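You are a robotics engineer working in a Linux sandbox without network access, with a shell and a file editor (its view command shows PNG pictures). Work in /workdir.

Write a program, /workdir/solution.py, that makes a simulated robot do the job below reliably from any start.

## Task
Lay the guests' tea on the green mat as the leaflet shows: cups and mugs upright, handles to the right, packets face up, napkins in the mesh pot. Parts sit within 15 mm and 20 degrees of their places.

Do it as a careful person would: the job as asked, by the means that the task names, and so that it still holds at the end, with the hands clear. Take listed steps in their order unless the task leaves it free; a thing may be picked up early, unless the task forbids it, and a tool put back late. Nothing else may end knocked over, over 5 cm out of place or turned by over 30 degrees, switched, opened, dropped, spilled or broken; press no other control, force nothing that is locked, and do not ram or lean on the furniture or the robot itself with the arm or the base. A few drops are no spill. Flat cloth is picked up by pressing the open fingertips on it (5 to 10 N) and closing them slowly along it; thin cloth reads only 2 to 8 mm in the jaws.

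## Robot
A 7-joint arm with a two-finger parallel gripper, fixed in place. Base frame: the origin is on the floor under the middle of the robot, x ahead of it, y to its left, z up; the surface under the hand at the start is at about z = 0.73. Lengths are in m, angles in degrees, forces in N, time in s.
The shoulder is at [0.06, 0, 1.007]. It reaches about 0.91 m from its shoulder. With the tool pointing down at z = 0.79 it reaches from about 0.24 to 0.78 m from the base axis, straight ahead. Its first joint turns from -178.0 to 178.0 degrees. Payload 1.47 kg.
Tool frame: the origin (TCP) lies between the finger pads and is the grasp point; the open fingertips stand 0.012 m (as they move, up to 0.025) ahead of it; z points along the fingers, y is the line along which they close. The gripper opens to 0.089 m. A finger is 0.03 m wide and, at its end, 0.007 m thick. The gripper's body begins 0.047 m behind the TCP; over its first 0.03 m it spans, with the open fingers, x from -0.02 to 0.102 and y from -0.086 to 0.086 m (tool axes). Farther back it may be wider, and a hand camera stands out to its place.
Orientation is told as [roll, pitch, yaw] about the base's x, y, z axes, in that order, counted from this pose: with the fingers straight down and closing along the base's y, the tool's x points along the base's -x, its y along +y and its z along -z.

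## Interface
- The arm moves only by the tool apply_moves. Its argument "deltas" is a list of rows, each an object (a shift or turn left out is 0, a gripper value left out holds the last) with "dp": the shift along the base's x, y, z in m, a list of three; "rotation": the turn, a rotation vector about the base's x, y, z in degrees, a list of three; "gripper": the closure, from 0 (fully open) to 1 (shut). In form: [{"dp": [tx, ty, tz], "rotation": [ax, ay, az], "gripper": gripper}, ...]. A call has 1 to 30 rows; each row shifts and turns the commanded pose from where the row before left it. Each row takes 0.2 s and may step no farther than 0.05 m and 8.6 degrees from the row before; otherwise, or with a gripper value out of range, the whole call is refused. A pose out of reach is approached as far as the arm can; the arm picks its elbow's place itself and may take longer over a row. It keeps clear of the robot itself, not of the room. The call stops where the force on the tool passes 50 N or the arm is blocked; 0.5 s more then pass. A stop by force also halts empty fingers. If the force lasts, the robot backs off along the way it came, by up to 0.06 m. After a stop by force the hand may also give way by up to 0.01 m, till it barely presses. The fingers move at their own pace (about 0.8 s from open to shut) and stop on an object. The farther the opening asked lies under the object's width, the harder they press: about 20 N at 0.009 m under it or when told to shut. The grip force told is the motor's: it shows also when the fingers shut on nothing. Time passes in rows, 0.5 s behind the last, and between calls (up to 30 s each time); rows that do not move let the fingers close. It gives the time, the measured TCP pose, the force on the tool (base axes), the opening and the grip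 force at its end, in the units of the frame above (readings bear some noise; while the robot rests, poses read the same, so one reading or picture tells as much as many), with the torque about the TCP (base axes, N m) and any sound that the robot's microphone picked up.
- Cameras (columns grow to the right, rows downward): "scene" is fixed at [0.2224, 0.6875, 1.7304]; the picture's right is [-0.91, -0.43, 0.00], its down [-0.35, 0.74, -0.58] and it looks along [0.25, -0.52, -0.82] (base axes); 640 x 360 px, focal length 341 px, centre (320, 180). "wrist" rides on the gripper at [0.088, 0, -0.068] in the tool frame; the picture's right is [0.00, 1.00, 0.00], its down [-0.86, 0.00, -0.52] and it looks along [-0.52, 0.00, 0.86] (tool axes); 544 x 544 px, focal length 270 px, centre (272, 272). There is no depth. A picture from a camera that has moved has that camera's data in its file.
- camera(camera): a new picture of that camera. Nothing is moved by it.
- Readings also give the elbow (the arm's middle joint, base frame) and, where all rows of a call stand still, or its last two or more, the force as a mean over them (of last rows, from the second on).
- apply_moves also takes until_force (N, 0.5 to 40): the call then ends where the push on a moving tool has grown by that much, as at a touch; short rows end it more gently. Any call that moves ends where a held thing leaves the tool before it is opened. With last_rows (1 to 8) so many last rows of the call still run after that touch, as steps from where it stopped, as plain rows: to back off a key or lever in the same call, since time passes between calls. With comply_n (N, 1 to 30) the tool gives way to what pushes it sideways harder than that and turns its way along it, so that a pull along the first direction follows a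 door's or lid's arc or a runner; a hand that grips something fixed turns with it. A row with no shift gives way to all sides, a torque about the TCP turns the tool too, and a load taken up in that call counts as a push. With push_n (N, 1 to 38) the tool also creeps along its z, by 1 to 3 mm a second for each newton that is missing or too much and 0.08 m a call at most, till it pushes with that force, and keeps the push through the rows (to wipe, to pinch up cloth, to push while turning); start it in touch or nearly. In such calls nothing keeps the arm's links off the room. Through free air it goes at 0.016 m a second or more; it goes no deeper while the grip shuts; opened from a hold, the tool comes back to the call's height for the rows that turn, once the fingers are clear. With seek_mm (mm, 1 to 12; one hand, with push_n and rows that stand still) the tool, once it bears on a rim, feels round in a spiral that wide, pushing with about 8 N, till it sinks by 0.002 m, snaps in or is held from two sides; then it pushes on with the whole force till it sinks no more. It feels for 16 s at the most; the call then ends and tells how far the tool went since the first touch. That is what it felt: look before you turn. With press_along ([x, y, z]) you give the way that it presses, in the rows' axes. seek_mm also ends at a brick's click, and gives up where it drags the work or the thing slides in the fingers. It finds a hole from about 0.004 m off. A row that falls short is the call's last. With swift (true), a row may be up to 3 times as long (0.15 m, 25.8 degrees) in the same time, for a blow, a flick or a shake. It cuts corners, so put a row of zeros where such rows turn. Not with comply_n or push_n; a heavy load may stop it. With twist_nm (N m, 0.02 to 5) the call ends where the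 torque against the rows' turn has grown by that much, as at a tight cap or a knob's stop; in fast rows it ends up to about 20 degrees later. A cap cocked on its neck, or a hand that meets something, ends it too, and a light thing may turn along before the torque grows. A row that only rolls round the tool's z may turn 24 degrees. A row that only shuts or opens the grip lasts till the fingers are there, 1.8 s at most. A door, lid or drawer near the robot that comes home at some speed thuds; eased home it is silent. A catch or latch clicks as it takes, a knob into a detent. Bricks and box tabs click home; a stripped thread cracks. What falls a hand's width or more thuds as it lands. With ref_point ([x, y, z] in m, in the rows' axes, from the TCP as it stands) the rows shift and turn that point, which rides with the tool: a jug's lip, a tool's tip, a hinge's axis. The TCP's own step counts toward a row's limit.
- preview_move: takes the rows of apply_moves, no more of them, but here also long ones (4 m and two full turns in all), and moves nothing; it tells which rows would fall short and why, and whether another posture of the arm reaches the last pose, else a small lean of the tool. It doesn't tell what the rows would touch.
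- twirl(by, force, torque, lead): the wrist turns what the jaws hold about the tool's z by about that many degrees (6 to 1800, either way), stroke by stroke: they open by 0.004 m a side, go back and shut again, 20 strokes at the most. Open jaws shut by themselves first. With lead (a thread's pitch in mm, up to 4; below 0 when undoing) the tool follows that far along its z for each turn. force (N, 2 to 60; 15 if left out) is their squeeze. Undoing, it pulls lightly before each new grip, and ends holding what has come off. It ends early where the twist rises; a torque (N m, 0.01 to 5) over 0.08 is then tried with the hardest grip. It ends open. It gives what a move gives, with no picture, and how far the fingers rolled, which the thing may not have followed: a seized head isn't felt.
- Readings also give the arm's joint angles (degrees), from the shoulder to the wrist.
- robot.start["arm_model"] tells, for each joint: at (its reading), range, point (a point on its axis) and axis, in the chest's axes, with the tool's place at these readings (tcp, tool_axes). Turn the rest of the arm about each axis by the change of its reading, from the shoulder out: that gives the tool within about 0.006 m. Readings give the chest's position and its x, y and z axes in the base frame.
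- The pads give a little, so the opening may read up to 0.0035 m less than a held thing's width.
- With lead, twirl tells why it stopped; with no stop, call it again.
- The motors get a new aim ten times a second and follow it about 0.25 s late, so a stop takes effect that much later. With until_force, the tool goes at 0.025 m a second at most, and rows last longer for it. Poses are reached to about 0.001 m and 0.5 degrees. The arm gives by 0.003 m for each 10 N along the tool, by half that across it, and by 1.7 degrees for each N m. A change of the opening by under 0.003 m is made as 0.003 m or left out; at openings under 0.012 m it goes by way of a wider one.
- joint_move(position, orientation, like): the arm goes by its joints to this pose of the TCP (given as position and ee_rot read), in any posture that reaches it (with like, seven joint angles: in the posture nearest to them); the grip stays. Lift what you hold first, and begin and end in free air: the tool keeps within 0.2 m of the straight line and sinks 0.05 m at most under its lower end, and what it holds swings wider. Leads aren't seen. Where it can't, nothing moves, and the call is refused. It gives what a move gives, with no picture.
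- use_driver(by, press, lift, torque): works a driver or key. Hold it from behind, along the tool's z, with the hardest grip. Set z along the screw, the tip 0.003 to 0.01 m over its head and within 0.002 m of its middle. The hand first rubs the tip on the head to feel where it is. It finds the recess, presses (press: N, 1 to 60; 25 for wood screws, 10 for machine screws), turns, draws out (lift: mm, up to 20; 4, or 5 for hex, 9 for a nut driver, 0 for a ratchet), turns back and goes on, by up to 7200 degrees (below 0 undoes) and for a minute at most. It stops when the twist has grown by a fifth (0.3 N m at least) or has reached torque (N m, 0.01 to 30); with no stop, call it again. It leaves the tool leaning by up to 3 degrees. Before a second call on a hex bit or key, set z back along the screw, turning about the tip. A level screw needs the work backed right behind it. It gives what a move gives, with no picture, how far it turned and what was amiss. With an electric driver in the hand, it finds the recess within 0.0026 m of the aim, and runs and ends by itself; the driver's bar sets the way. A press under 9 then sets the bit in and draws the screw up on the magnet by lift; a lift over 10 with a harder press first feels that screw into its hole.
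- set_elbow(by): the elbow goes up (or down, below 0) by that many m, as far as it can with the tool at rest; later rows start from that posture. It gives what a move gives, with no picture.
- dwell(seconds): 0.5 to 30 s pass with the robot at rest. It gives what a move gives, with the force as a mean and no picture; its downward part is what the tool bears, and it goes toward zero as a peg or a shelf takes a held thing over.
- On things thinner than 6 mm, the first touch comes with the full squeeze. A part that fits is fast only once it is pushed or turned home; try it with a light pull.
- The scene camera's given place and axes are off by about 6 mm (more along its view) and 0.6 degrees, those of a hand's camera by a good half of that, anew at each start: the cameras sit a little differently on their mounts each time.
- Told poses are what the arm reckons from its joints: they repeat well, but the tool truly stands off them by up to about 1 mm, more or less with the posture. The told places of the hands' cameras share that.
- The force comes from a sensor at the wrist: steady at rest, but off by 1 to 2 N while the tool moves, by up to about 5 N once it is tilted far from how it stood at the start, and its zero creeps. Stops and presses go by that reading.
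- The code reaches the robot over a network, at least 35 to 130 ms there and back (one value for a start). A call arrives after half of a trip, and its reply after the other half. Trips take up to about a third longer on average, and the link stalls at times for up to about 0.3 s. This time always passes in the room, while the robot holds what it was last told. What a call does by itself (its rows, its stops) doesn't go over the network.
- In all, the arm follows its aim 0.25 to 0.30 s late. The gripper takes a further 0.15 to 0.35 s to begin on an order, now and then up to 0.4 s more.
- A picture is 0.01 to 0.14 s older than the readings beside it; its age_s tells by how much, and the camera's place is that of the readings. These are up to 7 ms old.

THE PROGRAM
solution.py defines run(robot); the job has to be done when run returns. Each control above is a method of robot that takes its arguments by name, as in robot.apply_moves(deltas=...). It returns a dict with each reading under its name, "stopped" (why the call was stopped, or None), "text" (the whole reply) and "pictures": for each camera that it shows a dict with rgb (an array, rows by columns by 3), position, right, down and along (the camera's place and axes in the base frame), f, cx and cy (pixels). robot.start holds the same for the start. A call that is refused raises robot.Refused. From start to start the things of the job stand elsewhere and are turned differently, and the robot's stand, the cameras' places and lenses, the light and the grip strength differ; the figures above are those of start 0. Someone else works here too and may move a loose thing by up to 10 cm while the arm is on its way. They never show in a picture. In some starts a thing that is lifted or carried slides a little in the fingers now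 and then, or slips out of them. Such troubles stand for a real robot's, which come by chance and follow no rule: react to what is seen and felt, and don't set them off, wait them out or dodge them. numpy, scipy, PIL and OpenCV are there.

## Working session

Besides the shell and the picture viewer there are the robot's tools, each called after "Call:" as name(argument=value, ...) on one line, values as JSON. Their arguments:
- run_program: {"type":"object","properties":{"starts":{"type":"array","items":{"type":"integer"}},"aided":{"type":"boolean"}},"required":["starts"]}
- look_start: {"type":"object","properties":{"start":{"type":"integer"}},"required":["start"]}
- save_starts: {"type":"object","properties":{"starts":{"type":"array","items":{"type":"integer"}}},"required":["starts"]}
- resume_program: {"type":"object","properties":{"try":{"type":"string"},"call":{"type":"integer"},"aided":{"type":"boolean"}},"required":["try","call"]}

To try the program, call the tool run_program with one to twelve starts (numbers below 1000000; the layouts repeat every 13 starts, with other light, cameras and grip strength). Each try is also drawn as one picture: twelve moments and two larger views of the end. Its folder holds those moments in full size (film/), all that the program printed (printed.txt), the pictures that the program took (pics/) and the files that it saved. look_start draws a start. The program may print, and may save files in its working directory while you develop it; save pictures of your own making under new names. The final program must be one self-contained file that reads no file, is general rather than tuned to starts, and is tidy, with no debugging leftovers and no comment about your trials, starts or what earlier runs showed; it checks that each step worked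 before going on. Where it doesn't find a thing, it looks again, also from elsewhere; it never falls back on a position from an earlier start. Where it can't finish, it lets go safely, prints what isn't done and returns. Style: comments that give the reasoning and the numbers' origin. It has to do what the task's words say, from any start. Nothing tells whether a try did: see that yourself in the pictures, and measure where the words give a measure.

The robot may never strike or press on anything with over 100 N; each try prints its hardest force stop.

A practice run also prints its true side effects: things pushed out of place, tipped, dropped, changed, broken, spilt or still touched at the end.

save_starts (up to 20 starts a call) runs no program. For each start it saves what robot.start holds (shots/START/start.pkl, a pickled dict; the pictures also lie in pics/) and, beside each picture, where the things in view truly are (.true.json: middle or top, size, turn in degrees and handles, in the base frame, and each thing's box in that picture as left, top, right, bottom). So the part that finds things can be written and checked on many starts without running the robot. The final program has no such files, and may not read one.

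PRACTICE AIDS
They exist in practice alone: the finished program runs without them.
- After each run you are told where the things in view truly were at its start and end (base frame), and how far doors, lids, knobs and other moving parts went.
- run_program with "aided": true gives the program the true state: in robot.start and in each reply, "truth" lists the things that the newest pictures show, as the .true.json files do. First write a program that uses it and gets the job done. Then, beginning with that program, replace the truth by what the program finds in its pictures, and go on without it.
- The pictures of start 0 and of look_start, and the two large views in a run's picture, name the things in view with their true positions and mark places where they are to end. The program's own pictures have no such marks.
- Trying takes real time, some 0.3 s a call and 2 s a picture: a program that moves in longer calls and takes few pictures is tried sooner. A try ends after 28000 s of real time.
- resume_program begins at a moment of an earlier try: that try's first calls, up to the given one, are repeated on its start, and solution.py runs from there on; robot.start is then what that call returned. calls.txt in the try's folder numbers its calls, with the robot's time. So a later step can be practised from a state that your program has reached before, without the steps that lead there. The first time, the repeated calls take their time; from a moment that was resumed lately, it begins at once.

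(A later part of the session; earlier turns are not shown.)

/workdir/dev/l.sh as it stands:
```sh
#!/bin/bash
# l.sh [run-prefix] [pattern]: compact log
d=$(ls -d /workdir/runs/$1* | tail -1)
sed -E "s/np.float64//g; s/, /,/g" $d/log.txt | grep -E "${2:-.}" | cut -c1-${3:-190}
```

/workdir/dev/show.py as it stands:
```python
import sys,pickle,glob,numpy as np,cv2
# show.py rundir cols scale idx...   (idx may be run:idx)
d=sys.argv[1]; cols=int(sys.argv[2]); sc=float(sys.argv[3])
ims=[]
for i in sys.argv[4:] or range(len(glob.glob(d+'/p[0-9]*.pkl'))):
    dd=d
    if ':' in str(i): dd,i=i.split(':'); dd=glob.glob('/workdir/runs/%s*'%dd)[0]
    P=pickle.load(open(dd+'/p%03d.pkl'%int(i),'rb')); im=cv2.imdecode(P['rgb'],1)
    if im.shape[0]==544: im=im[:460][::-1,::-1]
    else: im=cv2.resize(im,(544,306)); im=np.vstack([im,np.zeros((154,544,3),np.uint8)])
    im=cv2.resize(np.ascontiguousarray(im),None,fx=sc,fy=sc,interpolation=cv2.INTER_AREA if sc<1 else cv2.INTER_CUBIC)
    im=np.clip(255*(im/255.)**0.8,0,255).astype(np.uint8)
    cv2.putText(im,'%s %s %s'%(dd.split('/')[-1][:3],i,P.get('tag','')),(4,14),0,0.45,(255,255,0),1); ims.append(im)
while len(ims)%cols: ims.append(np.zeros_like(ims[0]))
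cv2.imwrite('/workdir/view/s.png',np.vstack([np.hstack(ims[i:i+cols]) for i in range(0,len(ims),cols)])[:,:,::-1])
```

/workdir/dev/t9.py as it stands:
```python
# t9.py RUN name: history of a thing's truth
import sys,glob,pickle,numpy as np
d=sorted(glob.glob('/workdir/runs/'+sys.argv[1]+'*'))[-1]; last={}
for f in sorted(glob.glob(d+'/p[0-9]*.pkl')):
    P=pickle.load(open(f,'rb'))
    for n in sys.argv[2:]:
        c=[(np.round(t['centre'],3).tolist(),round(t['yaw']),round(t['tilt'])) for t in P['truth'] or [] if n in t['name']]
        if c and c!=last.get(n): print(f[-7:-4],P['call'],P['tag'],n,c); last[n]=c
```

Call:
run_program(starts=[64,65,66,67,68,69,70,71,72,73,74,76], aided=true)

```text
start 64: the program ran to its end; ended at 1342 s after 693 calls; force stops 0; side effects: none; picture: runs/025_start64/film.png
truly, at the start (base frame, m): banded saucer middle [0.321, -0.28, 0.74], turned 16.0 degrees; banded cup middle [0.321, 0.397, 0.762], turned -174.0 degrees; banded mug middle [0.428, 0.397, 0.77], turned -174.0 degrees; brass spoon middle [0.704, 0.266, 0.733], turned 161.0 degrees; banded saucer middle [0.309, -0.438, 0.74], turned 101.0 degrees; banded cup middle [0.321, 0.304, 0.762], turned 177.0 degrees; banded mug middle [0.429, 0.305, 0.77], turned 177.0 degrees; brass spoon middle [0.535, 0.129, 0.737], turned -173.0 degrees; orange snack packet middle [0.494, -0.365, 0.741], turned -90.0 degrees; purple snack packet middle [0.482, -0.456, 0.741], turned 102.0 degrees; blue snack packet middle [0.49, -0.257, 0.741], turned -102.0 degrees; small mesh pot middle [0.563, 0.267, 0.774], turned -179.0 degrees; napkin bundle middle [0.624, -0.354, 0.739], turned 9.0 degrees; green tea mat middle [0.427, -0.015, 0.732], turned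 -90.0 degrees; tea setting leaflet middle [0.743, -0.027, 0.863], turned -96.0 degrees; cup tray middle [0.379, 0.351, 0.738], turned -90.0 degrees
truly, at the end (base frame, m): banded saucer middle [0.35, 0.128, 0.744], turned -14.0 degrees; banded cup middle [0.35, 0.117, 0.766], turned -88.0 degrees; banded mug middle [0.51, 0.139, 0.77], turned -94.0 degrees; brass spoon middle [0.347, 0.053, 0.737], turned 0.0 degrees; banded saucer middle [0.351, -0.12, 0.744], turned 101.0 degrees; banded cup middle [0.349, -0.129, 0.766], turned -93.0 degrees; banded mug middle [0.511, -0.18, 0.77], turned -91.0 degrees; brass spoon middle [0.349, -0.193, 0.737], turned 0.0 degrees; orange snack packet middle [0.509, 0.061, 0.745], turned -90.0 degrees; purple snack packet middle [0.508, -0.015, 0.745], turned -89.0 degrees; blue snack packet middle [0.509, -0.089, 0.745], turned -91.0 degrees; small mesh pot middle [0.382, -0.015, 0.778], turned -179.0 degrees; napkin bundle middle [0.378, -0.013, 0.796], turned 90.0 degrees; green tea mat middle [0.427, -0.015, 0.732], turned -90.0 degrees; tea setting leaflet middle [0.743, -0.027, 0.863], turned -96.0 degrees; cup tray middle [0.378, 0.348, 0.738], turned -90.0 degrees
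truly, parts that move: yellow mailer right inner wall turns from 90 (shut) to 0 (open) degrees: 0 at the start, 0 to 0 on the way, 0 at the end; yellow mailer right front ear turns from 90 (shut) to 0 (open) degrees: -0 at the start, -0 to -0 on the way, -0 at the end
mishap fetch purple packet | the jaws did not close on it
mishap fetch mug | the arm stopped (stopped in row 4: the held thing left the t
mishap fetch cup | the arm stopped (stopped in row 11: the held thing left the

start 65: the program ran to its end; ended at 1353 s after 720 calls; force stops 0; side effects: none; picture: runs/025_start65/film.png
truly, at the start (base frame, m): banded saucer middle [0.387, -0.179, 0.74], turned -131.0 degrees; banded cup middle [0.37, 0.491, 0.762], turned -168.0 degrees; banded mug middle [0.476, 0.503, 0.77], turned -168.0 degrees; brass spoon middle [0.465, 0.272, 0.737], turned 135.0 degrees; banded saucer middle [0.387, -0.351, 0.74], turned -64.0 degrees; banded cup middle [0.38, 0.399, 0.762], turned -177.0 degrees; banded mug middle [0.486, 0.412, 0.77], turned -177.0 degrees; brass spoon middle [0.659, 0.597, 0.733], turned 6.0 degrees; orange snack packet middle [0.544, -0.282, 0.741], turned -96.0 degrees; purple snack packet middle [0.594, -0.363, 0.741], turned 91.0 degrees; blue snack packet middle [0.558, -0.185, 0.741], turned -82.0 degrees; small mesh pot middle [0.747, 0.397, 0.774], turned 27.0 degrees; napkin bundle middle [0.753, -0.231, 0.739], turned 0.0 degrees; green tea mat middle [0.477, 0.085, 0.732], turned -90.0 degrees; cup tray middle [0.432, 0.452, 0.738], turned -84.0 degrees
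truly, at the end (base frame, m): banded saucer middle [0.4, 0.224, 0.744], turned -160.0 degrees; banded cup middle [0.4, 0.214, 0.766], turned -92.0 degrees; banded mug middle [0.562, 0.24, 0.77], turned -89.0 degrees; brass spoon middle [0.4, -0.092, 0.737], turned 1.0 degrees; banded saucer middle [0.403, -0.02, 0.744], turned -33.0 degrees; banded cup middle [0.404, -0.03, 0.766], turned -89.0 degrees; banded mug middle [0.562, -0.081, 0.77], turned -92.0 degrees; brass spoon middle [0.4, 0.153, 0.737], turned 0.0 degrees; orange snack packet middle [0.559, 0.161, 0.745], turned -90.0 degrees; purple snack packet middle [0.56, 0.085, 0.745], turned -90.0 degrees; blue snack packet middle [0.56, 0.01, 0.745], turned -90.0 degrees; small mesh pot middle [0.432, 0.085, 0.778], turned 57.0 degrees; napkin bundle middle [0.432, 0.085, 0.796], turned 90.0 degrees; green tea mat middle [0.477, 0.085, 0.732], turned -90.0 degrees; tea setting leaflet middle [0.77, 0.083, 0.863], turned -95.0 degrees; cup tray middle [0.432, 0.452, 0.738], turned -84.0 degrees
truly, parts that move: yellow mailer right inner wall turns from 90 (shut) to 0 (open) degrees: 0 at the start, 0 to 0 on the way, 0 at the end
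mishap fetch cup | the arm stopped (stopped in row 5: the held thing left the t
mishap fetch cup | the arm stopped (stopped in row 9: the held thing left the t

start 66: the program ran to its end; ended at 1394 s after 748 calls; force stops 0; side effects: none; picture: runs/025_start66/film.png
truly, at the start (base frame, m): banded saucer middle [0.327, -0.25, 0.74], turned 180.0 degrees; banded cup middle [0.308, 0.443, 0.762], turned -172.0 degrees; banded mug middle [0.415, 0.446, 0.77], turned -172.0 degrees; brass spoon middle [0.784, 0.28, 0.733], turned 166.0 degrees; banded saucer middle [0.32, -0.4, 0.74], turned 152.0 degrees; banded cup middle [0.311, 0.351, 0.762], turned 179.0 degrees; banded mug middle [0.418, 0.354, 0.77], turned 179.0 degrees; brass spoon middle [0.39, 0.183, 0.737], turned 85.0 degrees; orange snack packet middle [0.492, -0.308, 0.741], turned -88.0 degrees; purple snack packet middle [0.491, -0.41, 0.741], turned -90.0 degrees; blue snack packet middle [0.504, -0.223, 0.741], turned -89.0 degrees; small mesh pot middle [0.579, 0.309, 0.774], turned 166.0 degrees; napkin bundle middle [0.628, -0.34, 0.739], turned -13.0 degrees; green tea mat middle [0.427, 0.035, 0.732], turned -90.0 degrees; tea setting leaflet middle [0.736, 0.016, 0.863], turned -98.0 degrees
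truly, at the end (base frame, m): banded saucer middle [0.351, 0.176, 0.744], turned 90.0 degrees; banded cup middle [0.352, 0.165, 0.766], turned -90.0 degrees; banded mug middle [0.513, 0.186, 0.77], turned -89.0 degrees; brass spoon middle [0.351, 0.102, 0.737], turned 0.0 degrees; banded saucer middle [0.352, -0.072, 0.744], turned -179.0 degrees; banded cup middle [0.352, -0.083, 0.766], turned -90.0 degrees; banded mug middle [0.512, -0.132, 0.77], turned -91.0 degrees; brass spoon middle [0.348, -0.144, 0.737], turned -1.0 degrees; orange snack packet middle [0.51, 0.109, 0.745], turned -90.0 degrees; purple snack packet middle [0.508, 0.034, 0.745], turned -90.0 degrees; blue snack packet middle [0.509, -0.041, 0.745], turned -90.0 degrees; small mesh pot middle [0.383, 0.034, 0.778], turned 159.0 degrees; napkin bundle middle [0.383, 0.034, 0.796], turned 90.0 degrees; green tea mat middle [0.427, 0.035, 0.732], turned -90.0 degrees; tea setting leaflet middle [0.745, 0.007, 0.863], turned -100.0 degrees; cup tray middle [0.368, 0.399, 0.738], turned -88.0 degrees
truly, parts that move: yellow mailer right inner wall turns from 90 (shut) to 0 (open) degrees: 0 at the start, 0 to 0 on the way, 0 at the end; yellow mailer right front ear turns from 90 (shut) to 0 (open) degrees: -0 at the start, -0 to -0 on the way, -0 at the end
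mishap fetch mug | the arm stopped (stopped in row 6: the held thing left the t
mishap fetch cup | the jaws did not close on it
mishap fetch pot | the arm stopped (stopped in row 5: the held thing left the t

start 67: the program ran to its end; ended at 1233 s after 654 calls; force stops 0; side effects: none; picture: runs/025_start67/film.png
truly, at the start (base frame, m): banded saucer middle [0.324, -0.21, 0.74], turned 168.0 degrees; banded cup middle [0.316, 0.457, 0.762], turned -174.0 degrees; banded mug middle [0.423, 0.457, 0.77], turned -174.0 degrees; brass spoon middle [0.528, 0.197, 0.737], turned 160.0 degrees; banded saucer middle [0.326, -0.366, 0.74], turned 60.0 degrees; banded cup middle [0.316, 0.365, 0.762], turned 177.0 degrees; banded mug middle [0.423, 0.365, 0.77], turned 177.0 degrees; brass spoon middle [0.729, 0.415, 0.736], turned -177.0 degrees; orange snack packet middle [0.477, -0.267, 0.741], turned -90.0 degrees; purple snack packet middle [0.502, -0.355, 0.741], turned -100.0 degrees; blue snack packet middle [0.504, -0.175, 0.741], turned -87.0 degrees; small mesh pot middle [0.559, 0.371, 0.774], turned 173.0 degrees; napkin bundle middle [0.694, -0.246, 0.739], turned 32.0 degrees; cup tray middle [0.374, 0.411, 0.738], turned -90.0 degrees; green tea mat middle [0.427, 0.085, 0.732], turned -90.0 degrees; tea setting leaflet middle [0.716, 0.125, 0.863], turned -91.0 degrees
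truly, at the end (base frame, m): banded saucer middle [0.353, 0.225, 0.744], turned 140.0 degrees; banded cup middle [0.353, 0.213, 0.766], turned -87.0 degrees; banded mug middle [0.51, 0.238, 0.77], turned -92.0 degrees; brass spoon middle [0.351, -0.095, 0.737], turned 0.0 degrees; banded saucer middle [0.353, -0.023, 0.744], turned 65.0 degrees; banded cup middle [0.353, -0.036, 0.766], turned -88.0 degrees; banded mug middle [0.512, -0.082, 0.77], turned -89.0 degrees; brass spoon middle [0.348, 0.152, 0.737], turned 1.0 degrees; orange snack packet middle [0.51, 0.16, 0.745], turned -90.0 degrees; purple snack packet middle [0.51, 0.085, 0.745], turned -90.0 degrees; blue snack packet middle [0.509, 0.009, 0.745], turned -90.0 degrees; small mesh pot middle [0.383, 0.084, 0.778], turned 176.0 degrees; napkin bundle middle [0.382, 0.084, 0.796], turned 90.0 degrees; green tea mat middle [0.427, 0.085, 0.732], turned -90.0 degrees; tea setting leaflet middle [0.716, 0.125, 0.863], turned -91.0 degrees; cup tray middle [0.374, 0.411, 0.738], turned -90.0 degrees
truly, parts that move: yellow mailer right inner wall turns from 90 (shut) to 0 (open) degrees: 0 at the start, 0 to 0 on the way, 0 at the end

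start 68: the program ran to its end; ended at 1301 s after 683 calls; force stops 0; side effects: none; picture: runs/025_start68/film.png
truly, at the start (base frame, m): banded saucer middle [0.345, -0.268, 0.74], turned -121.0 degrees; banded cup middle [0.32, 0.4, 0.762], turned -169.0 degrees; banded mug middle [0.427, 0.408, 0.77], turned -169.0 degrees; brass spoon middle [0.666, 0.346, 0.733], turned -115.0 degrees; banded saucer middle [0.314, -0.433, 0.74], turned 41.0 degrees; banded cup middle [0.327, 0.308, 0.762], turned -178.0 degrees; banded mug middle [0.434, 0.317, 0.77], turned -178.0 degrees; brass spoon middle [0.499, 0.116, 0.737], turned -126.0 degrees; orange snack packet middle [0.506, -0.366, 0.741], turned -88.0 degrees; purple snack packet middle [0.483, -0.451, 0.741], turned -84.0 degrees; blue snack packet middle [0.499, -0.289, 0.741], turned -89.0 degrees; small mesh pot middle [0.573, 0.278, 0.774], turned -176.0 degrees; napkin bundle middle [0.662, -0.337, 0.739], turned -26.0 degrees; green tea mat middle [0.427, -0.015, 0.732], turned -90.0 degrees; tea setting leaflet middle [0.702, 0.003, 0.863], turned -90.0 degrees; cup tray middle [0.381, 0.359, 0.738], turned -85.0 degrees
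truly, at the end (base frame, m): banded saucer middle [0.35, 0.124, 0.744], turned -151.0 degrees; banded cup middle [0.35, 0.113, 0.766], turned -90.0 degrees; banded mug middle [0.511, 0.139, 0.77], turned -89.0 degrees; brass spoon middle [0.345, 0.051, 0.737], turned 0.0 degrees; banded saucer middle [0.354, -0.121, 0.744], turned 41.0 degrees; banded cup middle [0.354, -0.134, 0.766], turned -88.0 degrees; banded mug middle [0.513, -0.179, 0.77], turned -92.0 degrees; brass spoon middle [0.351, -0.195, 0.737], turned 0.0 degrees; orange snack packet middle [0.509, 0.06, 0.745], turned -90.0 degrees; purple snack packet middle [0.509, -0.016, 0.745], turned -90.0 degrees; blue snack packet middle [0.51, -0.091, 0.745], turned -90.0 degrees; small mesh pot middle [0.381, -0.016, 0.778], turned -175.0 degrees; napkin bundle middle [0.377, -0.017, 0.796], turned -90.0 degrees; green tea mat middle [0.427, -0.015, 0.732], turned -90.0 degrees; tea setting leaflet middle [0.702, 0.003, 0.863], turned -90.0 degrees
truly, parts that move: yellow mailer right inner wall turns from 90 (shut) to 0 (open) degrees: 0 at the start, 0 to 0 on the way, 0 at the end; yellow mailer right front ear turns from 90 (shut) to 0 (open) degrees: -0 at the start, -0 to -0 on the way, -0 at the end
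mishap fetch mug | the arm stopped (stopped in row 12: the held thing left the 
mishap fetch mug | the arm stopped (stopped in row 5: the held thing left the t
mishap fetch mug | the arm stopped (stopped in row 9: the held thing left the t

start 69: the program ran to its end; ended at 1304 s after 701 calls; force stops 0; side effects: none; picture: runs/025_start69/film.png
truly, at the start (base frame, m): banded saucer middle [0.34, -0.147, 0.74], turned 180.0 degrees; banded cup middle [0.317, 0.515, 0.762], turned -172.0 degrees; banded mug middle [0.424, 0.518, 0.77], turned -172.0 degrees; brass spoon middle [0.475, 0.236, 0.737], turned -160.0 degrees; banded saucer middle [0.346, -0.291, 0.74], turned -128.0 degrees; banded cup middle [0.32, 0.423, 0.762], turned 179.0 degrees; banded mug middle [0.427, 0.426, 0.77], turned 179.0 degrees; brass spoon middle [0.397, 0.307, 0.737], turned 178.0 degrees; orange snack packet middle [0.507, -0.209, 0.741], turned -92.0 degrees; purple snack packet middle [0.522, -0.315, 0.741], turned -90.0 degrees; blue snack packet middle [0.504, -0.123, 0.741], turned -89.0 degrees; small mesh pot middle [0.766, 0.422, 0.774], turned 92.0 degrees; napkin bundle middle [0.722, -0.177, 0.739], turned 27.0 degrees; green tea mat middle [0.427, 0.135, 0.732], turned -90.0 degrees; tea setting leaflet middle [0.719, 0.125, 0.863], turned -93.0 degrees
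truly, at the end (base frame, m): banded saucer middle [0.349, 0.277, 0.744], turned 150.0 degrees; banded cup middle [0.351, 0.266, 0.766], turned -88.0 degrees; banded mug middle [0.511, 0.289, 0.77], turned -90.0 degrees; brass spoon middle [0.353, -0.044, 0.737], turned -1.0 degrees; banded saucer middle [0.352, 0.033, 0.744], turned -128.0 degrees; banded cup middle [0.354, 0.024, 0.766], turned -88.0 degrees; banded mug middle [0.513, -0.03, 0.77], turned -91.0 degrees; brass spoon middle [0.352, 0.202, 0.737], turned 0.0 degrees; orange snack packet middle [0.509, 0.211, 0.745], turned -89.0 degrees; purple snack packet middle [0.509, 0.136, 0.745], turned -90.0 degrees; blue snack packet middle [0.51, 0.061, 0.745], turned -90.0 degrees; small mesh pot middle [0.383, 0.135, 0.778], turned 32.0 degrees; napkin bundle middle [0.381, 0.133, 0.796], turned 91.0 degrees; green tea mat middle [0.427, 0.135, 0.732], turned -90.0 degrees; tea setting leaflet middle [0.719, 0.125, 0.863], turned -93.0 degrees; cup tray middle [0.376, 0.471, 0.738], turned -88.0 degrees
truly, parts that move: yellow mailer right inner wall turns from 90 (shut) to 0 (open) degrees: 0 at the start, 0 to 0 on the way, 0 at the end
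mishap fetch spoon | the arm stopped (stopped in row 6: the held thing left the t

start 70: the program ran to its end; ended at 1372 s after 701 calls; force stops 0; side effects: none; picture: runs/025_start70/film.png
truly, at the start (base frame, m): banded saucer middle [0.328, -0.231, 0.74], turned -111.0 degrees; banded cup middle [0.326, 0.446, 0.762], turned 178.0 degrees; banded mug middle [0.432, 0.43, 0.77], turned 178.0 degrees; brass spoon middle [0.76, 0.398, 0.733], turned -108.0 degrees; banded saucer middle [0.31, -0.386, 0.74], turned -180.0 degrees; banded cup middle [0.313, 0.354, 0.762], turned 169.0 degrees; banded mug middle [0.419, 0.339, 0.77], turned 169.0 degrees; brass spoon middle [0.554, 0.223, 0.737], turned -150.0 degrees; orange snack packet middle [0.485, -0.306, 0.741], turned -86.0 degrees; purple snack packet middle [0.49, -0.407, 0.741], turned -96.0 degrees; blue snack packet middle [0.504, -0.223, 0.741], turned -89.0 degrees; small mesh pot middle [0.573, 0.319, 0.774], turned -178.0 degrees; napkin bundle middle [0.679, -0.321, 0.739], turned -24.0 degrees; cup tray middle [0.377, 0.392, 0.738], turned -98.0 degrees; spoon rest middle [0.561, 0.429, 0.735], turned -90.0 degrees; red brittle carton middle [0.395, 0.593, 0.738], turned 2.0 degrees
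truly, at the end (base frame, m): banded saucer middle [0.351, 0.18, 0.744], turned -140.0 degrees; banded cup middle [0.351, 0.17, 0.766], turned -92.0 degrees; banded mug middle [0.512, 0.188, 0.77], turned -90.0 degrees; brass spoon middle [0.347, 0.102, 0.737], turned 0.0 degrees; banded saucer middle [0.354, -0.069, 0.744], turned -176.0 degrees; banded cup middle [0.355, -0.079, 0.766], turned -87.0 degrees; banded mug middle [0.513, -0.13, 0.77], turned -89.0 degrees; brass spoon middle [0.349, -0.141, 0.737], turned 0.0 degrees; orange snack packet middle [0.51, 0.111, 0.745], turned -90.0 degrees; purple snack packet middle [0.509, 0.036, 0.745], turned -90.0 degrees; blue snack packet middle [0.51, -0.039, 0.745], turned -90.0 degrees; small mesh pot middle [0.382, 0.036, 0.778], turned -178.0 degrees; napkin bundle middle [0.382, 0.036, 0.796], turned -90.0 degrees; green tea mat middle [0.427, 0.035, 0.732], turned -90.0 degrees; tea setting leaflet middle [0.737, 0.013, 0.863], turned -96.0 degrees; cup tray middle [0.377, 0.392, 0.738], turned -98.0 degrees
truly, parts that move: yellow mailer right inner wall turns from 90 (shut) to 0 (open) degrees: 0 at the start, 0 to 0 on the way, 0 at the end; yellow mailer right front ear turns from 90 (shut) to 0 (open) degrees: -0 at the start, -0 to -0 on the way, -0 at the end
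mishap fetch cup | the arm stopped (stopped in row 4: the held thing left the t

start 71: the program ran to its end; ended at 1432 s after 722 calls; force stops 0; side effects: none; picture: runs/025_start71/film.png
truly, at the start (base frame, m): banded saucer middle [0.438, -0.217, 0.74], turned -180.0 degrees; banded cup middle [0.404, 0.462, 0.762], turned -174.0 degrees; banded mug middle [0.511, 0.462, 0.77], turned -174.0 degrees; brass spoon middle [0.448, 0.567, 0.733], turned -173.0 degrees; banded saucer middle [0.445, -0.36, 0.74], turned 101.0 degrees; banded cup middle [0.404, 0.369, 0.762], turned 177.0 degrees; banded mug middle [0.512, 0.37, 0.77], turned 177.0 degrees; brass spoon middle [0.862, 0.335, 0.733], turned -124.0 degrees; orange snack packet middle [0.61, -0.261, 0.741], turned -80.0 degrees; purple snack packet middle [0.589, -0.362, 0.741], turned -85.0 degrees; blue snack packet middle [0.599, -0.173, 0.741], turned -89.0 degrees; small mesh pot middle [0.69, 0.375, 0.774], turned -171.0 degrees; napkin bundle middle [0.767, -0.249, 0.739], turned 11.0 degrees; green tea mat middle [0.527, 0.085, 0.732], turned -90.0 degrees
truly, at the end (base frame, m): banded saucer middle [0.452, 0.224, 0.744], turned -120.0 degrees; banded cup middle [0.454, 0.213, 0.766], turned -88.0 degrees; banded mug middle [0.612, 0.237, 0.77], turned -91.0 degrees; brass spoon middle [0.45, 0.152, 0.737], turned 0.0 degrees; banded saucer middle [0.452, -0.019, 0.744], turned 129.0 degrees; banded cup middle [0.453, -0.029, 0.766], turned -84.0 degrees; banded mug middle [0.614, -0.079, 0.77], turned -88.0 degrees; brass spoon middle [0.453, -0.093, 0.737], turned 0.0 degrees; orange snack packet middle [0.609, 0.16, 0.745], turned -90.0 degrees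; purple snack packet middle [0.61, 0.085, 0.745], turned -90.0 degrees; blue snack packet middle [0.61, 0.01, 0.745], turned -90.0 degrees; small mesh pot middle [0.482, 0.085, 0.778], turned 152.0 degrees; napkin bundle middle [0.482, 0.085, 0.796], turned -90.0 degrees; green tea mat middle [0.527, 0.085, 0.732], turned -90.0 degrees; tea setting leaflet middle [0.807, 0.044, 0.863], turned -89.0 degrees; cup tray middle [0.462, 0.416, 0.738], turned -90.0 degrees
truly, parts that move: yellow mailer right inner wall turns from 90 (shut) to 0 (open) degrees: 0 at the start, 0 to 0 on the way, 0 at the end
mishap fetch mug | the arm stopped (stopped in row 5: the held thing left the t
mishap fetch pot | the arm stopped (stopped in row 9: the held thing left the t

start 72: the program ran to its end; ended at 1287 s after 682 calls; force stops 0; side effects: none; picture: runs/025_start72/film.png
truly, at the start (base frame, m): banded saucer middle [0.348, -0.269, 0.74], turned 65.0 degrees; banded cup middle [0.328, 0.454, 0.762], turned -174.0 degrees; banded mug middle [0.435, 0.454, 0.77], turned -174.0 degrees; brass spoon middle [0.551, 0.362, 0.744], turned -83.0 degrees; banded saucer middle [0.384, -0.421, 0.74], turned 73.0 degrees; banded cup middle [0.328, 0.362, 0.762], turned 177.0 degrees; banded mug middle [0.435, 0.362, 0.77], turned 177.0 degrees; brass spoon middle [0.597, 0.518, 0.733], turned -39.0 degrees; orange snack packet middle [0.492, -0.308, 0.741], turned -88.0 degrees; purple snack packet middle [0.611, -0.413, 0.741], turned -90.0 degrees; blue snack packet middle [0.51, -0.223, 0.741], turned -88.0 degrees; small mesh pot middle [0.716, 0.319, 0.774], turned -17.0 degrees; napkin bundle middle [0.723, -0.279, 0.739], turned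 -28.0 degrees
truly, at the end (base frame, m): banded saucer middle [0.353, 0.175, 0.744], turned 110.0 degrees; banded cup middle [0.353, 0.164, 0.766], turned -89.0 degrees; banded mug middle [0.513, 0.187, 0.77], turned -88.0 degrees; brass spoon middle [0.352, -0.144, 0.737], turned 0.0 degrees; banded saucer middle [0.352, -0.069, 0.744], turned 104.0 degrees; banded cup middle [0.352, -0.081, 0.766], turned -91.0 degrees; banded mug middle [0.512, -0.131, 0.77], turned -89.0 degrees; brass spoon middle [0.349, 0.102, 0.737], turned 0.0 degrees; orange snack packet middle [0.51, 0.109, 0.745], turned -90.0 degrees; purple snack packet middle [0.509, 0.034, 0.745], turned -91.0 degrees; blue snack packet middle [0.508, -0.041, 0.745], turned -90.0 degrees; small mesh pot middle [0.382, 0.036, 0.778], turned -47.0 degrees; napkin bundle middle [0.381, 0.036, 0.796], turned 90.0 degrees; green tea mat middle [0.427, 0.035, 0.732], turned -90.0 degrees; tea setting leaflet middle [0.727, 0.026, 0.863], turned -92.0 degrees
truly, parts that move: yellow mailer right inner wall turns from 90 (shut) to 0 (open) degrees: 0 at the start, 0 to 0 on the way, 0 at the end; yellow mailer right front ear turns from 90 (shut) to 0 (open) degrees: -0 at the start, -0 to -0 on the way, -0 at the end
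mishap fetch cup | the fingers met something

start 73: the program ran to its end; ended at 1243 s after 662 calls; force stops 0; side effects: none; picture: runs/025_start73/film.png
truly, at the start (base frame, m): banded saucer middle [0.359, -0.165, 0.74], turned 178.0 degrees; banded cup middle [0.377, 0.474, 0.762], turned 180.0 degrees; banded mug middle [0.484, 0.463, 0.77], turned 180.0 degrees; brass spoon middle [0.618, 0.397, 0.744], turned -83.0 degrees; banded saucer middle [0.379, -0.323, 0.74], turned -63.0 degrees; banded cup middle [0.367, 0.383, 0.762], turned 171.0 degrees; banded mug middle [0.474, 0.372, 0.77], turned 171.0 degrees; brass spoon middle [0.68, 0.456, 0.733], turned -82.0 degrees; orange snack packet middle [0.539, -0.261, 0.741], turned -92.0 degrees; purple snack packet middle [0.574, -0.362, 0.741], turned -86.0 degrees; blue snack packet middle [0.541, -0.183, 0.741], turned -89.0 degrees; small mesh pot middle [0.749, 0.396, 0.774], turned 77.0 degrees; napkin bundle middle [0.707, -0.237, 0.739], turned -24.0 degrees
truly, at the end (base frame, m): banded saucer middle [0.401, 0.225, 0.744], turned -122.0 degrees; banded cup middle [0.402, 0.213, 0.766], turned -88.0 degrees; banded mug middle [0.56, 0.239, 0.77], turned -91.0 degrees; brass spoon middle [0.403, -0.094, 0.737], turned 0.0 degrees; banded saucer middle [0.402, -0.021, 0.744], turned -63.0 degrees; banded cup middle [0.402, -0.031, 0.766], turned -89.0 degrees; banded mug middle [0.562, -0.08, 0.77], turned -92.0 degrees; brass spoon middle [0.399, 0.153, 0.737], turned 1.0 degrees; orange snack packet middle [0.559, 0.161, 0.745], turned -90.0 degrees; purple snack packet middle [0.559, 0.086, 0.745], turned -89.0 degrees; blue snack packet middle [0.56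, 0.011, 0.745], turned -89.0 degrees; small mesh pot middle [0.432, 0.086, 0.778], turned 92.0 degrees; napkin bundle middle [0.432, 0.085, 0.796], turned -89.0 degrees; green tea mat middle [0.477, 0.085, 0.732], turned -90.0 degrees; tea setting leaflet middle [0.781, 0.062, 0.863], turned -94.0 degrees; cup tray middle [0.43, 0.423, 0.738], turned -96.0 degrees
truly, parts that move: yellow mailer right inner wall turns from 90 (shut) to 0 (open) degrees: 0 at the start, 0 to 0 on the way, 0 at the end
mishap fetch saucer | it is no longer where it was
mishap fetch spoon | the jaws did not close on it
mishap fetch spoon | the jaws did not close on it

start 74: the program ran to its end; ended at 1341 s after 722 calls; force stops 0; side effects: none; picture: runs/025_start74/film.png
truly, at the start (base frame, m): banded saucer middle [0.488, 0.082, 0.74], turned 143.0 degrees; banded cup middle [-0.034, 0.57, 0.762], turned -135.0 degrees; banded mug middle [0.049, 0.637, 0.77], turned -135.0 degrees; brass spoon middle [0.316, 0.773, 0.733], turned -65.0 degrees; banded saucer middle [0.595, -0.027, 0.74], turned -139.0 degrees; banded cup middle [0.023, 0.498, 0.762], turned -144.0 degrees; banded mug middle [0.107, 0.565, 0.77], turned -144.0 degrees; brass spoon middle [0.218, 0.441, 0.737], turned 38.0 degrees; orange snack packet middle [0.654, 0.142, 0.741], turned -41.0 degrees; purple snack packet middle [0.726, 0.077, 0.741], turned -44.0 degrees; blue snack packet middle [0.58, 0.181, 0.741], turned -43.0 degrees; small mesh pot middle [0.255, 0.614, 0.774], turned -139.0 degrees; napkin bundle middle [0.754, 0.225, 0.739], turned 43.0 degrees; green tea mat middle [0.348, 0.327, 0.732], turned -45.0 degrees
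truly, at the end (base frame, m): banded saucer middle [0.196, 0.371, 0.744], turned -157.0 degrees; banded cup middle [0.204, 0.364, 0.766], turned -46.0 degrees; banded mug middle [0.299, 0.495, 0.77], turned -46.0 degrees; brass spoon middle [0.246, 0.319, 0.737], turned 46.0 degrees; banded saucer middle [0.371, 0.198, 0.744], turned -124.0 degrees; banded cup middle [0.38, 0.19, 0.766], turned -43.0 degrees; banded mug middle [0.525, 0.271, 0.77], turned -49.0 degrees; brass spoon middle [0.421, 0.146, 0.737], turned 45.0 degrees; orange snack packet middle [0.353, 0.438, 0.745], turned -44.0 degrees; purple snack packet middle [0.407, 0.385, 0.745], turned -45.0 degrees; blue snack packet middle [0.461, 0.332, 0.745], turned -45.0 degrees; small mesh pot middle [0.317, 0.294, 0.778], turned -138.0 degrees; napkin bundle middle [0.318, 0.294, 0.796], turned 136.0 degrees; green tea mat middle [0.348, 0.327, 0.732], turned -45.0 degrees; tea setting leaflet middle [0.552, 0.527, 0.863], turned -42.0 degrees
truly, parts that move: yellow mailer right inner wall turns from 90 (shut) to 0 (open) degrees: 0 at the start, 0 to 0 on the way, 0 at the end
mishap fetch cup | the arm stopped (stopped in row 10: the held thing left the

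start 76: the program ran to its end; ended at 1174 s after 624 calls; force stops 0; side effects: none; picture: runs/025_start76/film.png
truly, at the start (base frame, m): banded saucer middle [0.309, -0.305, 0.741], turned 39.0 degrees; banded cup middle [0.321, 0.318, 0.762], turned -177.0 degrees; banded mug middle [0.428, 0.312, 0.77], turned -177.0 degrees; brass spoon middle [0.561, 0.414, 0.743], turned 73.0 degrees; banded saucer middle [0.34, -0.463, 0.74], turned 171.0 degrees; banded cup middle [0.316, 0.226, 0.762], turned 174.0 degrees; banded mug middle [0.423, 0.22, 0.77], turned 174.0 degrees; brass spoon middle [0.743, 0.285, 0.733], turned -125.0 degrees; orange snack packet middle [0.48, -0.406, 0.741], turned -93.0 degrees; purple snack packet middle [0.497, -0.503, 0.741], turned -98.0 degrees; blue snack packet middle [0.504, -0.323, 0.741], turned -89.0 degrees; small mesh pot middle [0.559, 0.225, 0.774], turned 179.0 degrees; napkin bundle middle [0.623, -0.404, 0.739], turned 15.0 degrees; green tea mat middle [0.427, -0.065, 0.732], turned -90.0 degrees
truly, at the end (base frame, m): banded saucer middle [0.351, 0.074, 0.744], turned -7.0 degrees; banded cup middle [0.351, 0.062, 0.766], turned -92.0 degrees; banded mug middle [0.511, 0.088, 0.77], turned -91.0 degrees; brass spoon middle [0.351, 0.002, 0.737], turned 0.0 degrees; banded saucer middle [0.351, -0.173, 0.744], turned -144.0 degrees; banded cup middle [0.351, -0.185, 0.766], turned -87.0 degrees; banded mug middle [0.512, -0.23, 0.77], turned -91.0 degrees; brass spoon middle [0.351, -0.244, 0.737], turned 1.0 degrees; orange snack packet middle [0.509, 0.01, 0.745], turned -91.0 degrees; purple snack packet middle [0.509, -0.065, 0.745], turned -90.0 degrees; blue snack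 packet middle [0.51, -0.14, 0.745], turned -90.0 degrees; small mesh pot middle [0.382, -0.066, 0.778], turned 180.0 degrees; napkin bundle middle [0.381, -0.065, 0.796], turned 91.0 degrees; green tea mat middle [0.427, -0.065, 0.732], turned -90.0 degrees; tea setting leaflet middle [0.731, -0.063, 0.863], turned -95.0 degrees; cup tray middle [0.376, 0.269, 0.738], turned -93.0 degrees
truly, parts that move: yellow mailer right inner wall turns from 90 (shut) to 0 (open) degrees: 0 at the start, 0 to 0 on the way, 0 at the end
```

```bash
cd /workdir; python3 dev/chk.py 025; for s in 64 66 72 73; do echo == $s; dev/l.sh 025_start$s '.' 150 | grep -vE "set_e|finds|NOT THERE" | grep -B9 -A0 -E "did not close|fingers met" | cut -c1-150; done
```

```text
025_start64 worst 4.5 mm 4 deg [] fetch 23 mishap 3 draw 0 mat 0 post 0 face 0 cpu 101 notdone 0
025_start65 worst 2.8 mm 2 deg [] fetch 25 mishap 2 draw 1 mat 0 post 0 face 0 cpu 112 notdone 0
025_start66 worst 3.6 mm 1 deg [] fetch 25 mishap 3 draw 0 mat 0 post 0 face 0 cpu 110 notdone 0
025_start67 worst 5.0 mm 3 deg [] fetch 21 mishap 0 draw 0 mat 0 post 0 face 0 cpu 98 notdone 0
025_start68 worst 6.8 mm 2 deg [] fetch 24 mishap 3 draw 0 mat 0 post 0 face 0 cpu 108 notdone 0
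025_start69 worst 5.2 mm 2 deg [] fetch 23 mishap 1 draw 0 mat 0 post 1 face 0 cpu 101 notdone 0
025_start70 worst 5.0 mm 3 deg [] fetch 23 mishap 1 draw 0 mat 0 post 0 face 0 cpu 102 notdone 0
025_start71 worst 2.6 mm 6 deg [] fetch 23 mishap 2 draw 6 mat 0 post 0 face 0 cpu 136 notdone 0
025_start72 worst 2.7 mm 2 deg [] fetch 21 mishap 1 draw 1 mat 0 post 0 face 0 cpu 98 notdone 0
025_start73 worst 2.5 mm 2 deg [] fetch 23 mishap 3 draw 2 mat 0 post 0 face 0 cpu 107 notdone 0
025_start74 worst 3.5 mm 4 deg [] fetch 24 mishap 1 draw 1 mat 0 post 0 face 0 cpu 109 notdone 0
025_start76 worst 4.3 mm 3 deg [] fetch 19 mishap 0 draw 0 mat 0 post 0 face 0 cpu 94 notdone 0
== 64
  #74 apply n12 t152 p[0.4466,-0.4679,0.8753] F[0.2,0.2,0.1] w0.0688/0 q[-32,31,-25,94,23,56,4]  
  #76 apply n11 t156 p[0.4591,-0.4686,0.8616] F[0.3,0.1,-0.2] w0.0688/0 q[-42,33,-12,90,12,56,47]  
  #77 apply n11 t159 p[0.4821,-0.4571,0.8367] F[0.7,0.3,-0.1] w0.0688/0 q[-30,39,-22,86,17,58,112]  
  #79 pic 13 fetch purple packet
  #80 apply n4 u t164 p[0.4818,-0.4571,0.7681] F[0.2,0.2,0.2] w0.0688/0 q[-42,43,-6,88,6,49,118]  
  #81 apply n6 u t166 p[0.4818,-0.4573,0.7569] F[0.4,0.3,0.3] w0.0688/0 q[-42,45,-6,88,6,47,118]  
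  #82 apply n1 g t167 p[0.4817,-0.4572,0.7567] F[0.5,0.2,0.1] w0.0428/0 q[-42,45,-6,88,6,47,118]  
  #83 apply n1 g t169 p[0.4818,-0.4572,0.7567] F[0.4,0.3,0.0] w0.0688/0 q[-42,45,-6,88,6,47,118]  
  #84 apply n4 t170 p[0.4818,-0.4564,0.836] F[0.1,0.1,-0.4] w0.0688/0 q[-43,37,-6,87,4,56,119]  
PRINT mishap fetch purple packet | the jaws did not close on it
== 66
  #511 apply n12 t947 p[0.1632,0.4864,0.863] F[-0.4,-0.1,0.2] w0.0747/0 q[71,16,20,118,-43,59,-2]  
  #513 apply n12 t951 p[0.2445,0.4645,0.8531] F[0.1,-0.6,0.2] w0.0747/0 q[60,13,18,125,-49,46,-40]  
  #515 apply n12 t955 p[0.314,0.4433,0.8455] F[0.1,0.0,0.2] w0.0747/0 q[51,12,16,129,-55,36,-76]  
  #517 pic 49 fetch cup
  #518 apply n4 u t959 p[0.314,0.443,0.777] F[-0.2,-0.4,0.5] w0.0747/0 q[56,22,9,127,-67,31,-64]  
  #519 apply n7 u t961 p[0.3139,0.4432,0.7655] F[-0.2,-0.4,0.1] w0.0747/0 q[57,24,9,127,-69,30,-62]  
  #520 apply n1 g t962 p[0.3139,0.4432,0.7655] F[-0.2,-0.4,0.1] w0.0422/0 q[57,24,9,127,-69,30,-62]  
  #521 apply n1 g t964 p[0.3139,0.4432,0.7655] F[-0.1,-0.4,0.1] w0.0747/0 q[57,24,9,127,-69,30,-62]  
  #522 apply n4 t965 p[0.3135,0.4429,0.8449] F[0.0,-0.4,0.1] w0.0747/0 q[53,12,14,129,-55,35,-76]  
PRINT mishap fetch cup | the jaws did not close on it
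== 72
LOOK cup 0 (0.005 -0.394 -0.004 15) ERR [-0.5 -1.4] dyaw 0 tilt 0 foot 0.730
FETCH cup [0.    0.    0.044] yaw 0 lean 0
  #414 apply n1 g t770 p[0.4564,-0.2919,0.9184] F[-0.4,-0.7,-0.2] w0.0749/0 q[-28,6,-3,120,-20,53,92]  
  #415 apply n12 t773 p[0.4506,-0.3085,0.9014] F[-0.1,-0.7,-0.4] w0.0749/0 q[-32,8,-2,119,-15,52,52]  
  #416 apply n12 t776 p[0.4438,-0.3263,0.8834] F[-0.1,-0.6,-0.7] w0.0749/0 q[-37,12,-1,118,-9,51,9]  
  #417 apply n12 t780 p[0.431,-0.3588,0.8543] F[-0.1,-0.6,-0.4] w0.0749/0 q[-51,17,8,116,-3,48,-57]  
  #418 pic 41 fetch cup
  #419 apply n4 u t783 p[0.4314,-0.3593,0.8021] F[-0.2,-0.8,0.9] w0.0749/0 q[-51,22,7,117,-4,41,-56] stopped in row 4: the force on the tool changed b
  #420 apply n3 t784 p[0.4298,-0.3581,0.8543] F[-0.2,-0.6,-0.8] w0.0749/0 q[-51,16,7,116,-3,48,-57]  
PRINT mishap fetch cup | the fingers met something
== 73
  #525 apply n11 t988 p[0.6737,0.4675,0.8313] F[0.2,0.1,0.4] w0.0472/0 q[36,61,-7,54,32,52,89]  
  #526 apply n10 t990 p[0.674,0.4864,0.8397] F[0.1,0.1,0.6] w0.0472/0 q[36,64,-7,47,37,55,111]  
  #527 pic 55 fetch spoon
  #528 apply n4 u t994 p[0.6737,0.487,0.7773] F[0.5,-0.4,0.7] w0.0472/0 q[36,70,-6,47,38,50,108]  
  #529 apply n12 u t997 p[0.674,0.4867,0.7576] F[-0.1,-0.2,0.9] w0.0472/0 q[36,72,-5,45,38,49,108] stopped in row 12: the force on the tool changed by
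  #530 apply n1 t998 p[0.6741,0.4868,0.7599] F[0.2,0.0,0.5] w0.0472/0 q[36,72,-5,45,38,49,107]  
  #531 apply n1 g t999 p[0.6743,0.4869,0.7625] F[0.2,-0.1,2.9] w0.0000/18 q[36,72,-5,46,38,49,108]  
  #532 apply n1 g t1000 p[0.6736,0.4869,0.7603] F[0.4,0.1,0.2] w0.0476/0 q[36,72,-5,46,38,49,107]  
  #533 apply n4 t1002 p[0.674,0.4862,0.8392] F[0.5,0.1,0.0] w0.0476/0 q[36,64,-6,47,36,54,111]  
PRINT mishap fetch spoon | the jaws did not close on it
--
  #542 apply n8 t1024 p[0.6586,0.4355,0.8642] F[-0.3,0.0,0.1] w0.0476/0 q[39,54,-3,57,-1,58,12]  
  #543 apply n7 t1026 p[0.6666,0.4912,0.8382] F[0.0,0.1,0.3] w0.0476/0 q[36,72,5,28,0,65,-19]  
  #544 pic 57 fetch spoon
  #545 apply n4 u t1029 p[0.6662,0.4903,0.7758] F[0.7,0.3,-0.2] w0.0476/0 q[36,76,5,33,0,58,-20]  
  #546 apply n12 u t1032 p[0.6664,0.4906,0.756] F[0.0,-0.2,0.4] w0.0476/0 q[36,79,5,30,0,57,-20] stopped in row 12: the force on the tool changed by a
  #547 apply n1 t1033 p[0.6669,0.4908,0.7587] F[0.2,0.1,0.1] w0.0476/0 q[36,78,5,30,0,57,-20]  
  #548 apply n1 g t1035 p[0.6675,0.4912,0.7613] F[0.6,0.3,3.0] w0.0000/18 q[36,78,5,30,0,57,-20]  
  #549 apply n1 g t1037 p[0.6667,0.4907,0.7582] F[0.6,0.3,0.1] w0.0472/0 q[36,78,5,31,0,57,-20]  
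  #550 apply n4 t1038 p[0.6667,0.4913,0.8384] F[0.5,0.0,-0.2] w0.0472/0 q[36,74,6,26,0,66,-19]  
PRINT mishap fetch spoon | the jaws did not close on it
```

```bash
cd /workdir; python3 dev/t9.py 025_start66 leaflet; echo; python3 dev/t9.py 025_start64 purple | head -5; echo; python3 dev/t9.py 025_start66 "banded cup" | head; echo; python3 dev/t9.py 025_start72 "banded cup" | head -8; dev/l.sh 025_start72 'LOOK cup|pic .* cup' 100 | head -12
```

```text
000 4 survey leaflet [([0.736, 0.016, 0.863], -98, 0)]
060 621 fetch spoon leaflet [([0.745, 0.007, 0.863], -100, 0)]

000 4 survey purple [([0.482, -0.456, 0.741], 102, 0)]
014 87 look purple packet purple [([0.439, -0.372, 0.741], 105, 0)]
017 112 look purple packet purple [([0.508, -0.015, 0.745], -89, 0)]

000 4 survey banded cup [([0.308, 0.443, 0.762], -172, 180), ([0.311, 0.351, 0.762], 179, 180)]
045 473 look cup banded cup [([0.308, 0.443, 0.762], -172, 180), ([0.418, -0.356, 0.758], 15, 0)]
047 496 look cup banded cup [([0.308, 0.443, 0.762], -172, 180), ([0.352, -0.083, 0.766], -90, 0)]
050 526 look cup banded cup [([0.345, 0.377, 0.762], -175, 180), ([0.352, -0.083, 0.766], -90, 0)]
053 565 look cup banded cup [([0.419, -0.33, 0.758], 15, 0), ([0.352, -0.083, 0.766], -90, 0)]
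055 586 look cup banded cup [([0.352, 0.165, 0.766], -90, 0), ([0.352, -0.083, 0.766], -90, 0)]

000 3 survey banded cup [([0.328, 0.454, 0.762], -174, 180), ([0.328, 0.362, 0.762], 177, 180)]
040 413 look cup banded cup [([0.328, 0.454, 0.762], -174, 180), ([0.442, -0.355, 0.758], 15, 0)]
042 423 look cup banded cup [([0.328, 0.454, 0.762], -174, 180), ([0.433, -0.3, 0.758], 18, 0)]
045 445 look cup banded cup [([0.328, 0.454, 0.762], -174, 180), ([0.352, -0.081, 0.766], -91, 0)]
048 500 look cup banded cup [([0.442, -0.355, 0.758], 15, 0), ([0.352, -0.081, 0.766], -91, 0)]
050 526 look cup banded cup [([0.353, 0.164, 0.766], -89, 0), ([0.352, -0.081, 0.766], -91, 0)]
  #365 pic 38 look cup
LOOK cup 1 (-0.088 0.327 -0.004 176) ERR [0.6 0.1] dyaw -1 tilt 180 foot 0.734
  #381 pic 39 fetch cup
  #413 pic 40 look cup
LOOK cup 0 (0.005 -0.394 -0.004 15) ERR [-0.5 -1.4] dyaw 0 tilt 0 foot 0.730
  #418 pic 41 fetch cup
  #423 pic 42 look cup
  #425 pic 43 look cup
LOOK cup 0 (-0.005 -0.338 -0.004 19) ERR [-1.  -0.2] dyaw 1 tilt 0 foot 0.730
  #428 pic 44 fetch cup
  #445 pic 45 look cup
LOOK cup 0 (-0.075 -0.106 0.005 -89) ERR [-0.5 -1.3] dyaw 2 tilt 0 foot 0.738
```

```bash
cd /workdir; dev/l.sh 025_start66 '.' 170 | grep -A22 "pic 59 "; dev/l.sh 025_start66 'FIX' 300; python3 dev/show.py runs/025_start66 2 1 59 60
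```

```text
  #617 pic 59 look spoon
  finds [(0.93,0,'(0.355 0.246 -0.004 167)')]
FACE False 0.24
LOOK spoon 0 (0.355 0.246 -0.004 167) ERR [-1.5 -0.3] dyaw 0 tilt 0 foot 0.730
FETCH spoon [-0.039 -0.     0.029] yaw 180 lean 30
  #618 apply n1 g t1153 p[0.7188,0.2795,0.8941] F[0.5,-0.3,0.2] w0.0218/0 q[13,44,18,71,-24,54,37]  
  #619 apply n7 t1156 p[0.7962,0.2785,0.916] F[0.3,-0.1,0.1] w0.0218/0 q[20,61,11,40,-26,61,44]  
  #620 apply n7 t1158 p[0.8207,0.2708,0.8389] F[0.2,-0.6,0.9] w0.0218/0 q[21,67,6,43,-30,48,52]  
  #621 pic 60 fetch spoon
  #622 apply n4 u t1162 p[0.8205,0.2705,0.7771] F[-0.2,-0.6,0.3] w0.0218/0 q[22,73,4,42,-31,44,54]  
  #623 apply n12 u t1165 p[0.8203,0.271,0.7595] F[-0.3,-0.8,1.0] w0.0218/0 q[22,76,4,40,-31,43,54] stopped in row 11: the force on the tool changed by as much as was aske
  #624 apply n1 t1166 p[0.8204,0.2711,0.7595] F[-0.2,-0.6,0.7] w0.0218/0 q[22,76,4,40,-31,43,54]  
  #625 apply n1 g t1167 p[0.8204,0.2711,0.7595] F[-0.2,-0.7,0.4] w0.0085/28 q[22,76,4,40,-31,43,54]  
DELIVER (0.127 -0.293 -0.004 -135)
  #626 apply n12 t1172 p[0.7134,0.2663,0.8648] F[0.7,-0.7,0.2] w0.0081/28 q[21,40,6,84,-31,41,53]  
  #627 apply n12 t1175 p[0.6268,0.1193,0.804] F[0.0,-0.7,0.3] w0.0081/28 q[-7,28,20,114,-19,28,13]  
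  #628 set_e n0 t1176 p[0.6268,0.1197,0.804] F[-0.1,-0.4,0.3] w0.0081/28 q[-7,28,20,114,-19,28,13]  
  #629 apply n11 t1179 p[0.6223,-0.078,0.8311] F[0.1,-0.8,0.1] w0.0081/28 q[-47,29,37,113,0,36,-44]  
  #630 set_e n0 t1180 p[0.6222,-0.078,0.8311] F[0.0,-0.6,0.0] w0.0081/28 q[-40,27,30,113,6,36,-49]  
  #631 apply n11 t1183 p[0.5812,-0.2325,0.7827] F[0.0,-0.7,0.0] w0.0081/28 q[-66,38,37,112,15,32,-93]  
  #632 set_e n0 t1184 p[0.5814,-0.2324,0.7832] F[0.2,-0.3,0.2] w0.0081/28 q[-44,32,13,110,38,38,-108]  
  #633 apply n1 u t1185 p[0.5814,-0.2324,0.7706] F[0.2,-0.5,0.4] w0.0081/28 q[-44,34,14,110,38,37,-109]  
  #634 apply n13 u t1188 p[0.5811,-0.2331,0.7597] F[0.2,-0.7,0.9] w0.0081/28 q[-43,35,12,110,40,36,-111] stopped in row 8: the force on the tool changed by as much as was
FIX ['(0.290 -0.017 0.130 -8)','(0.309 -0.019 0.000 -8)','(0.384 -0.029 0.128 172)','(0.532 -0.065 0.000 -7)']
```

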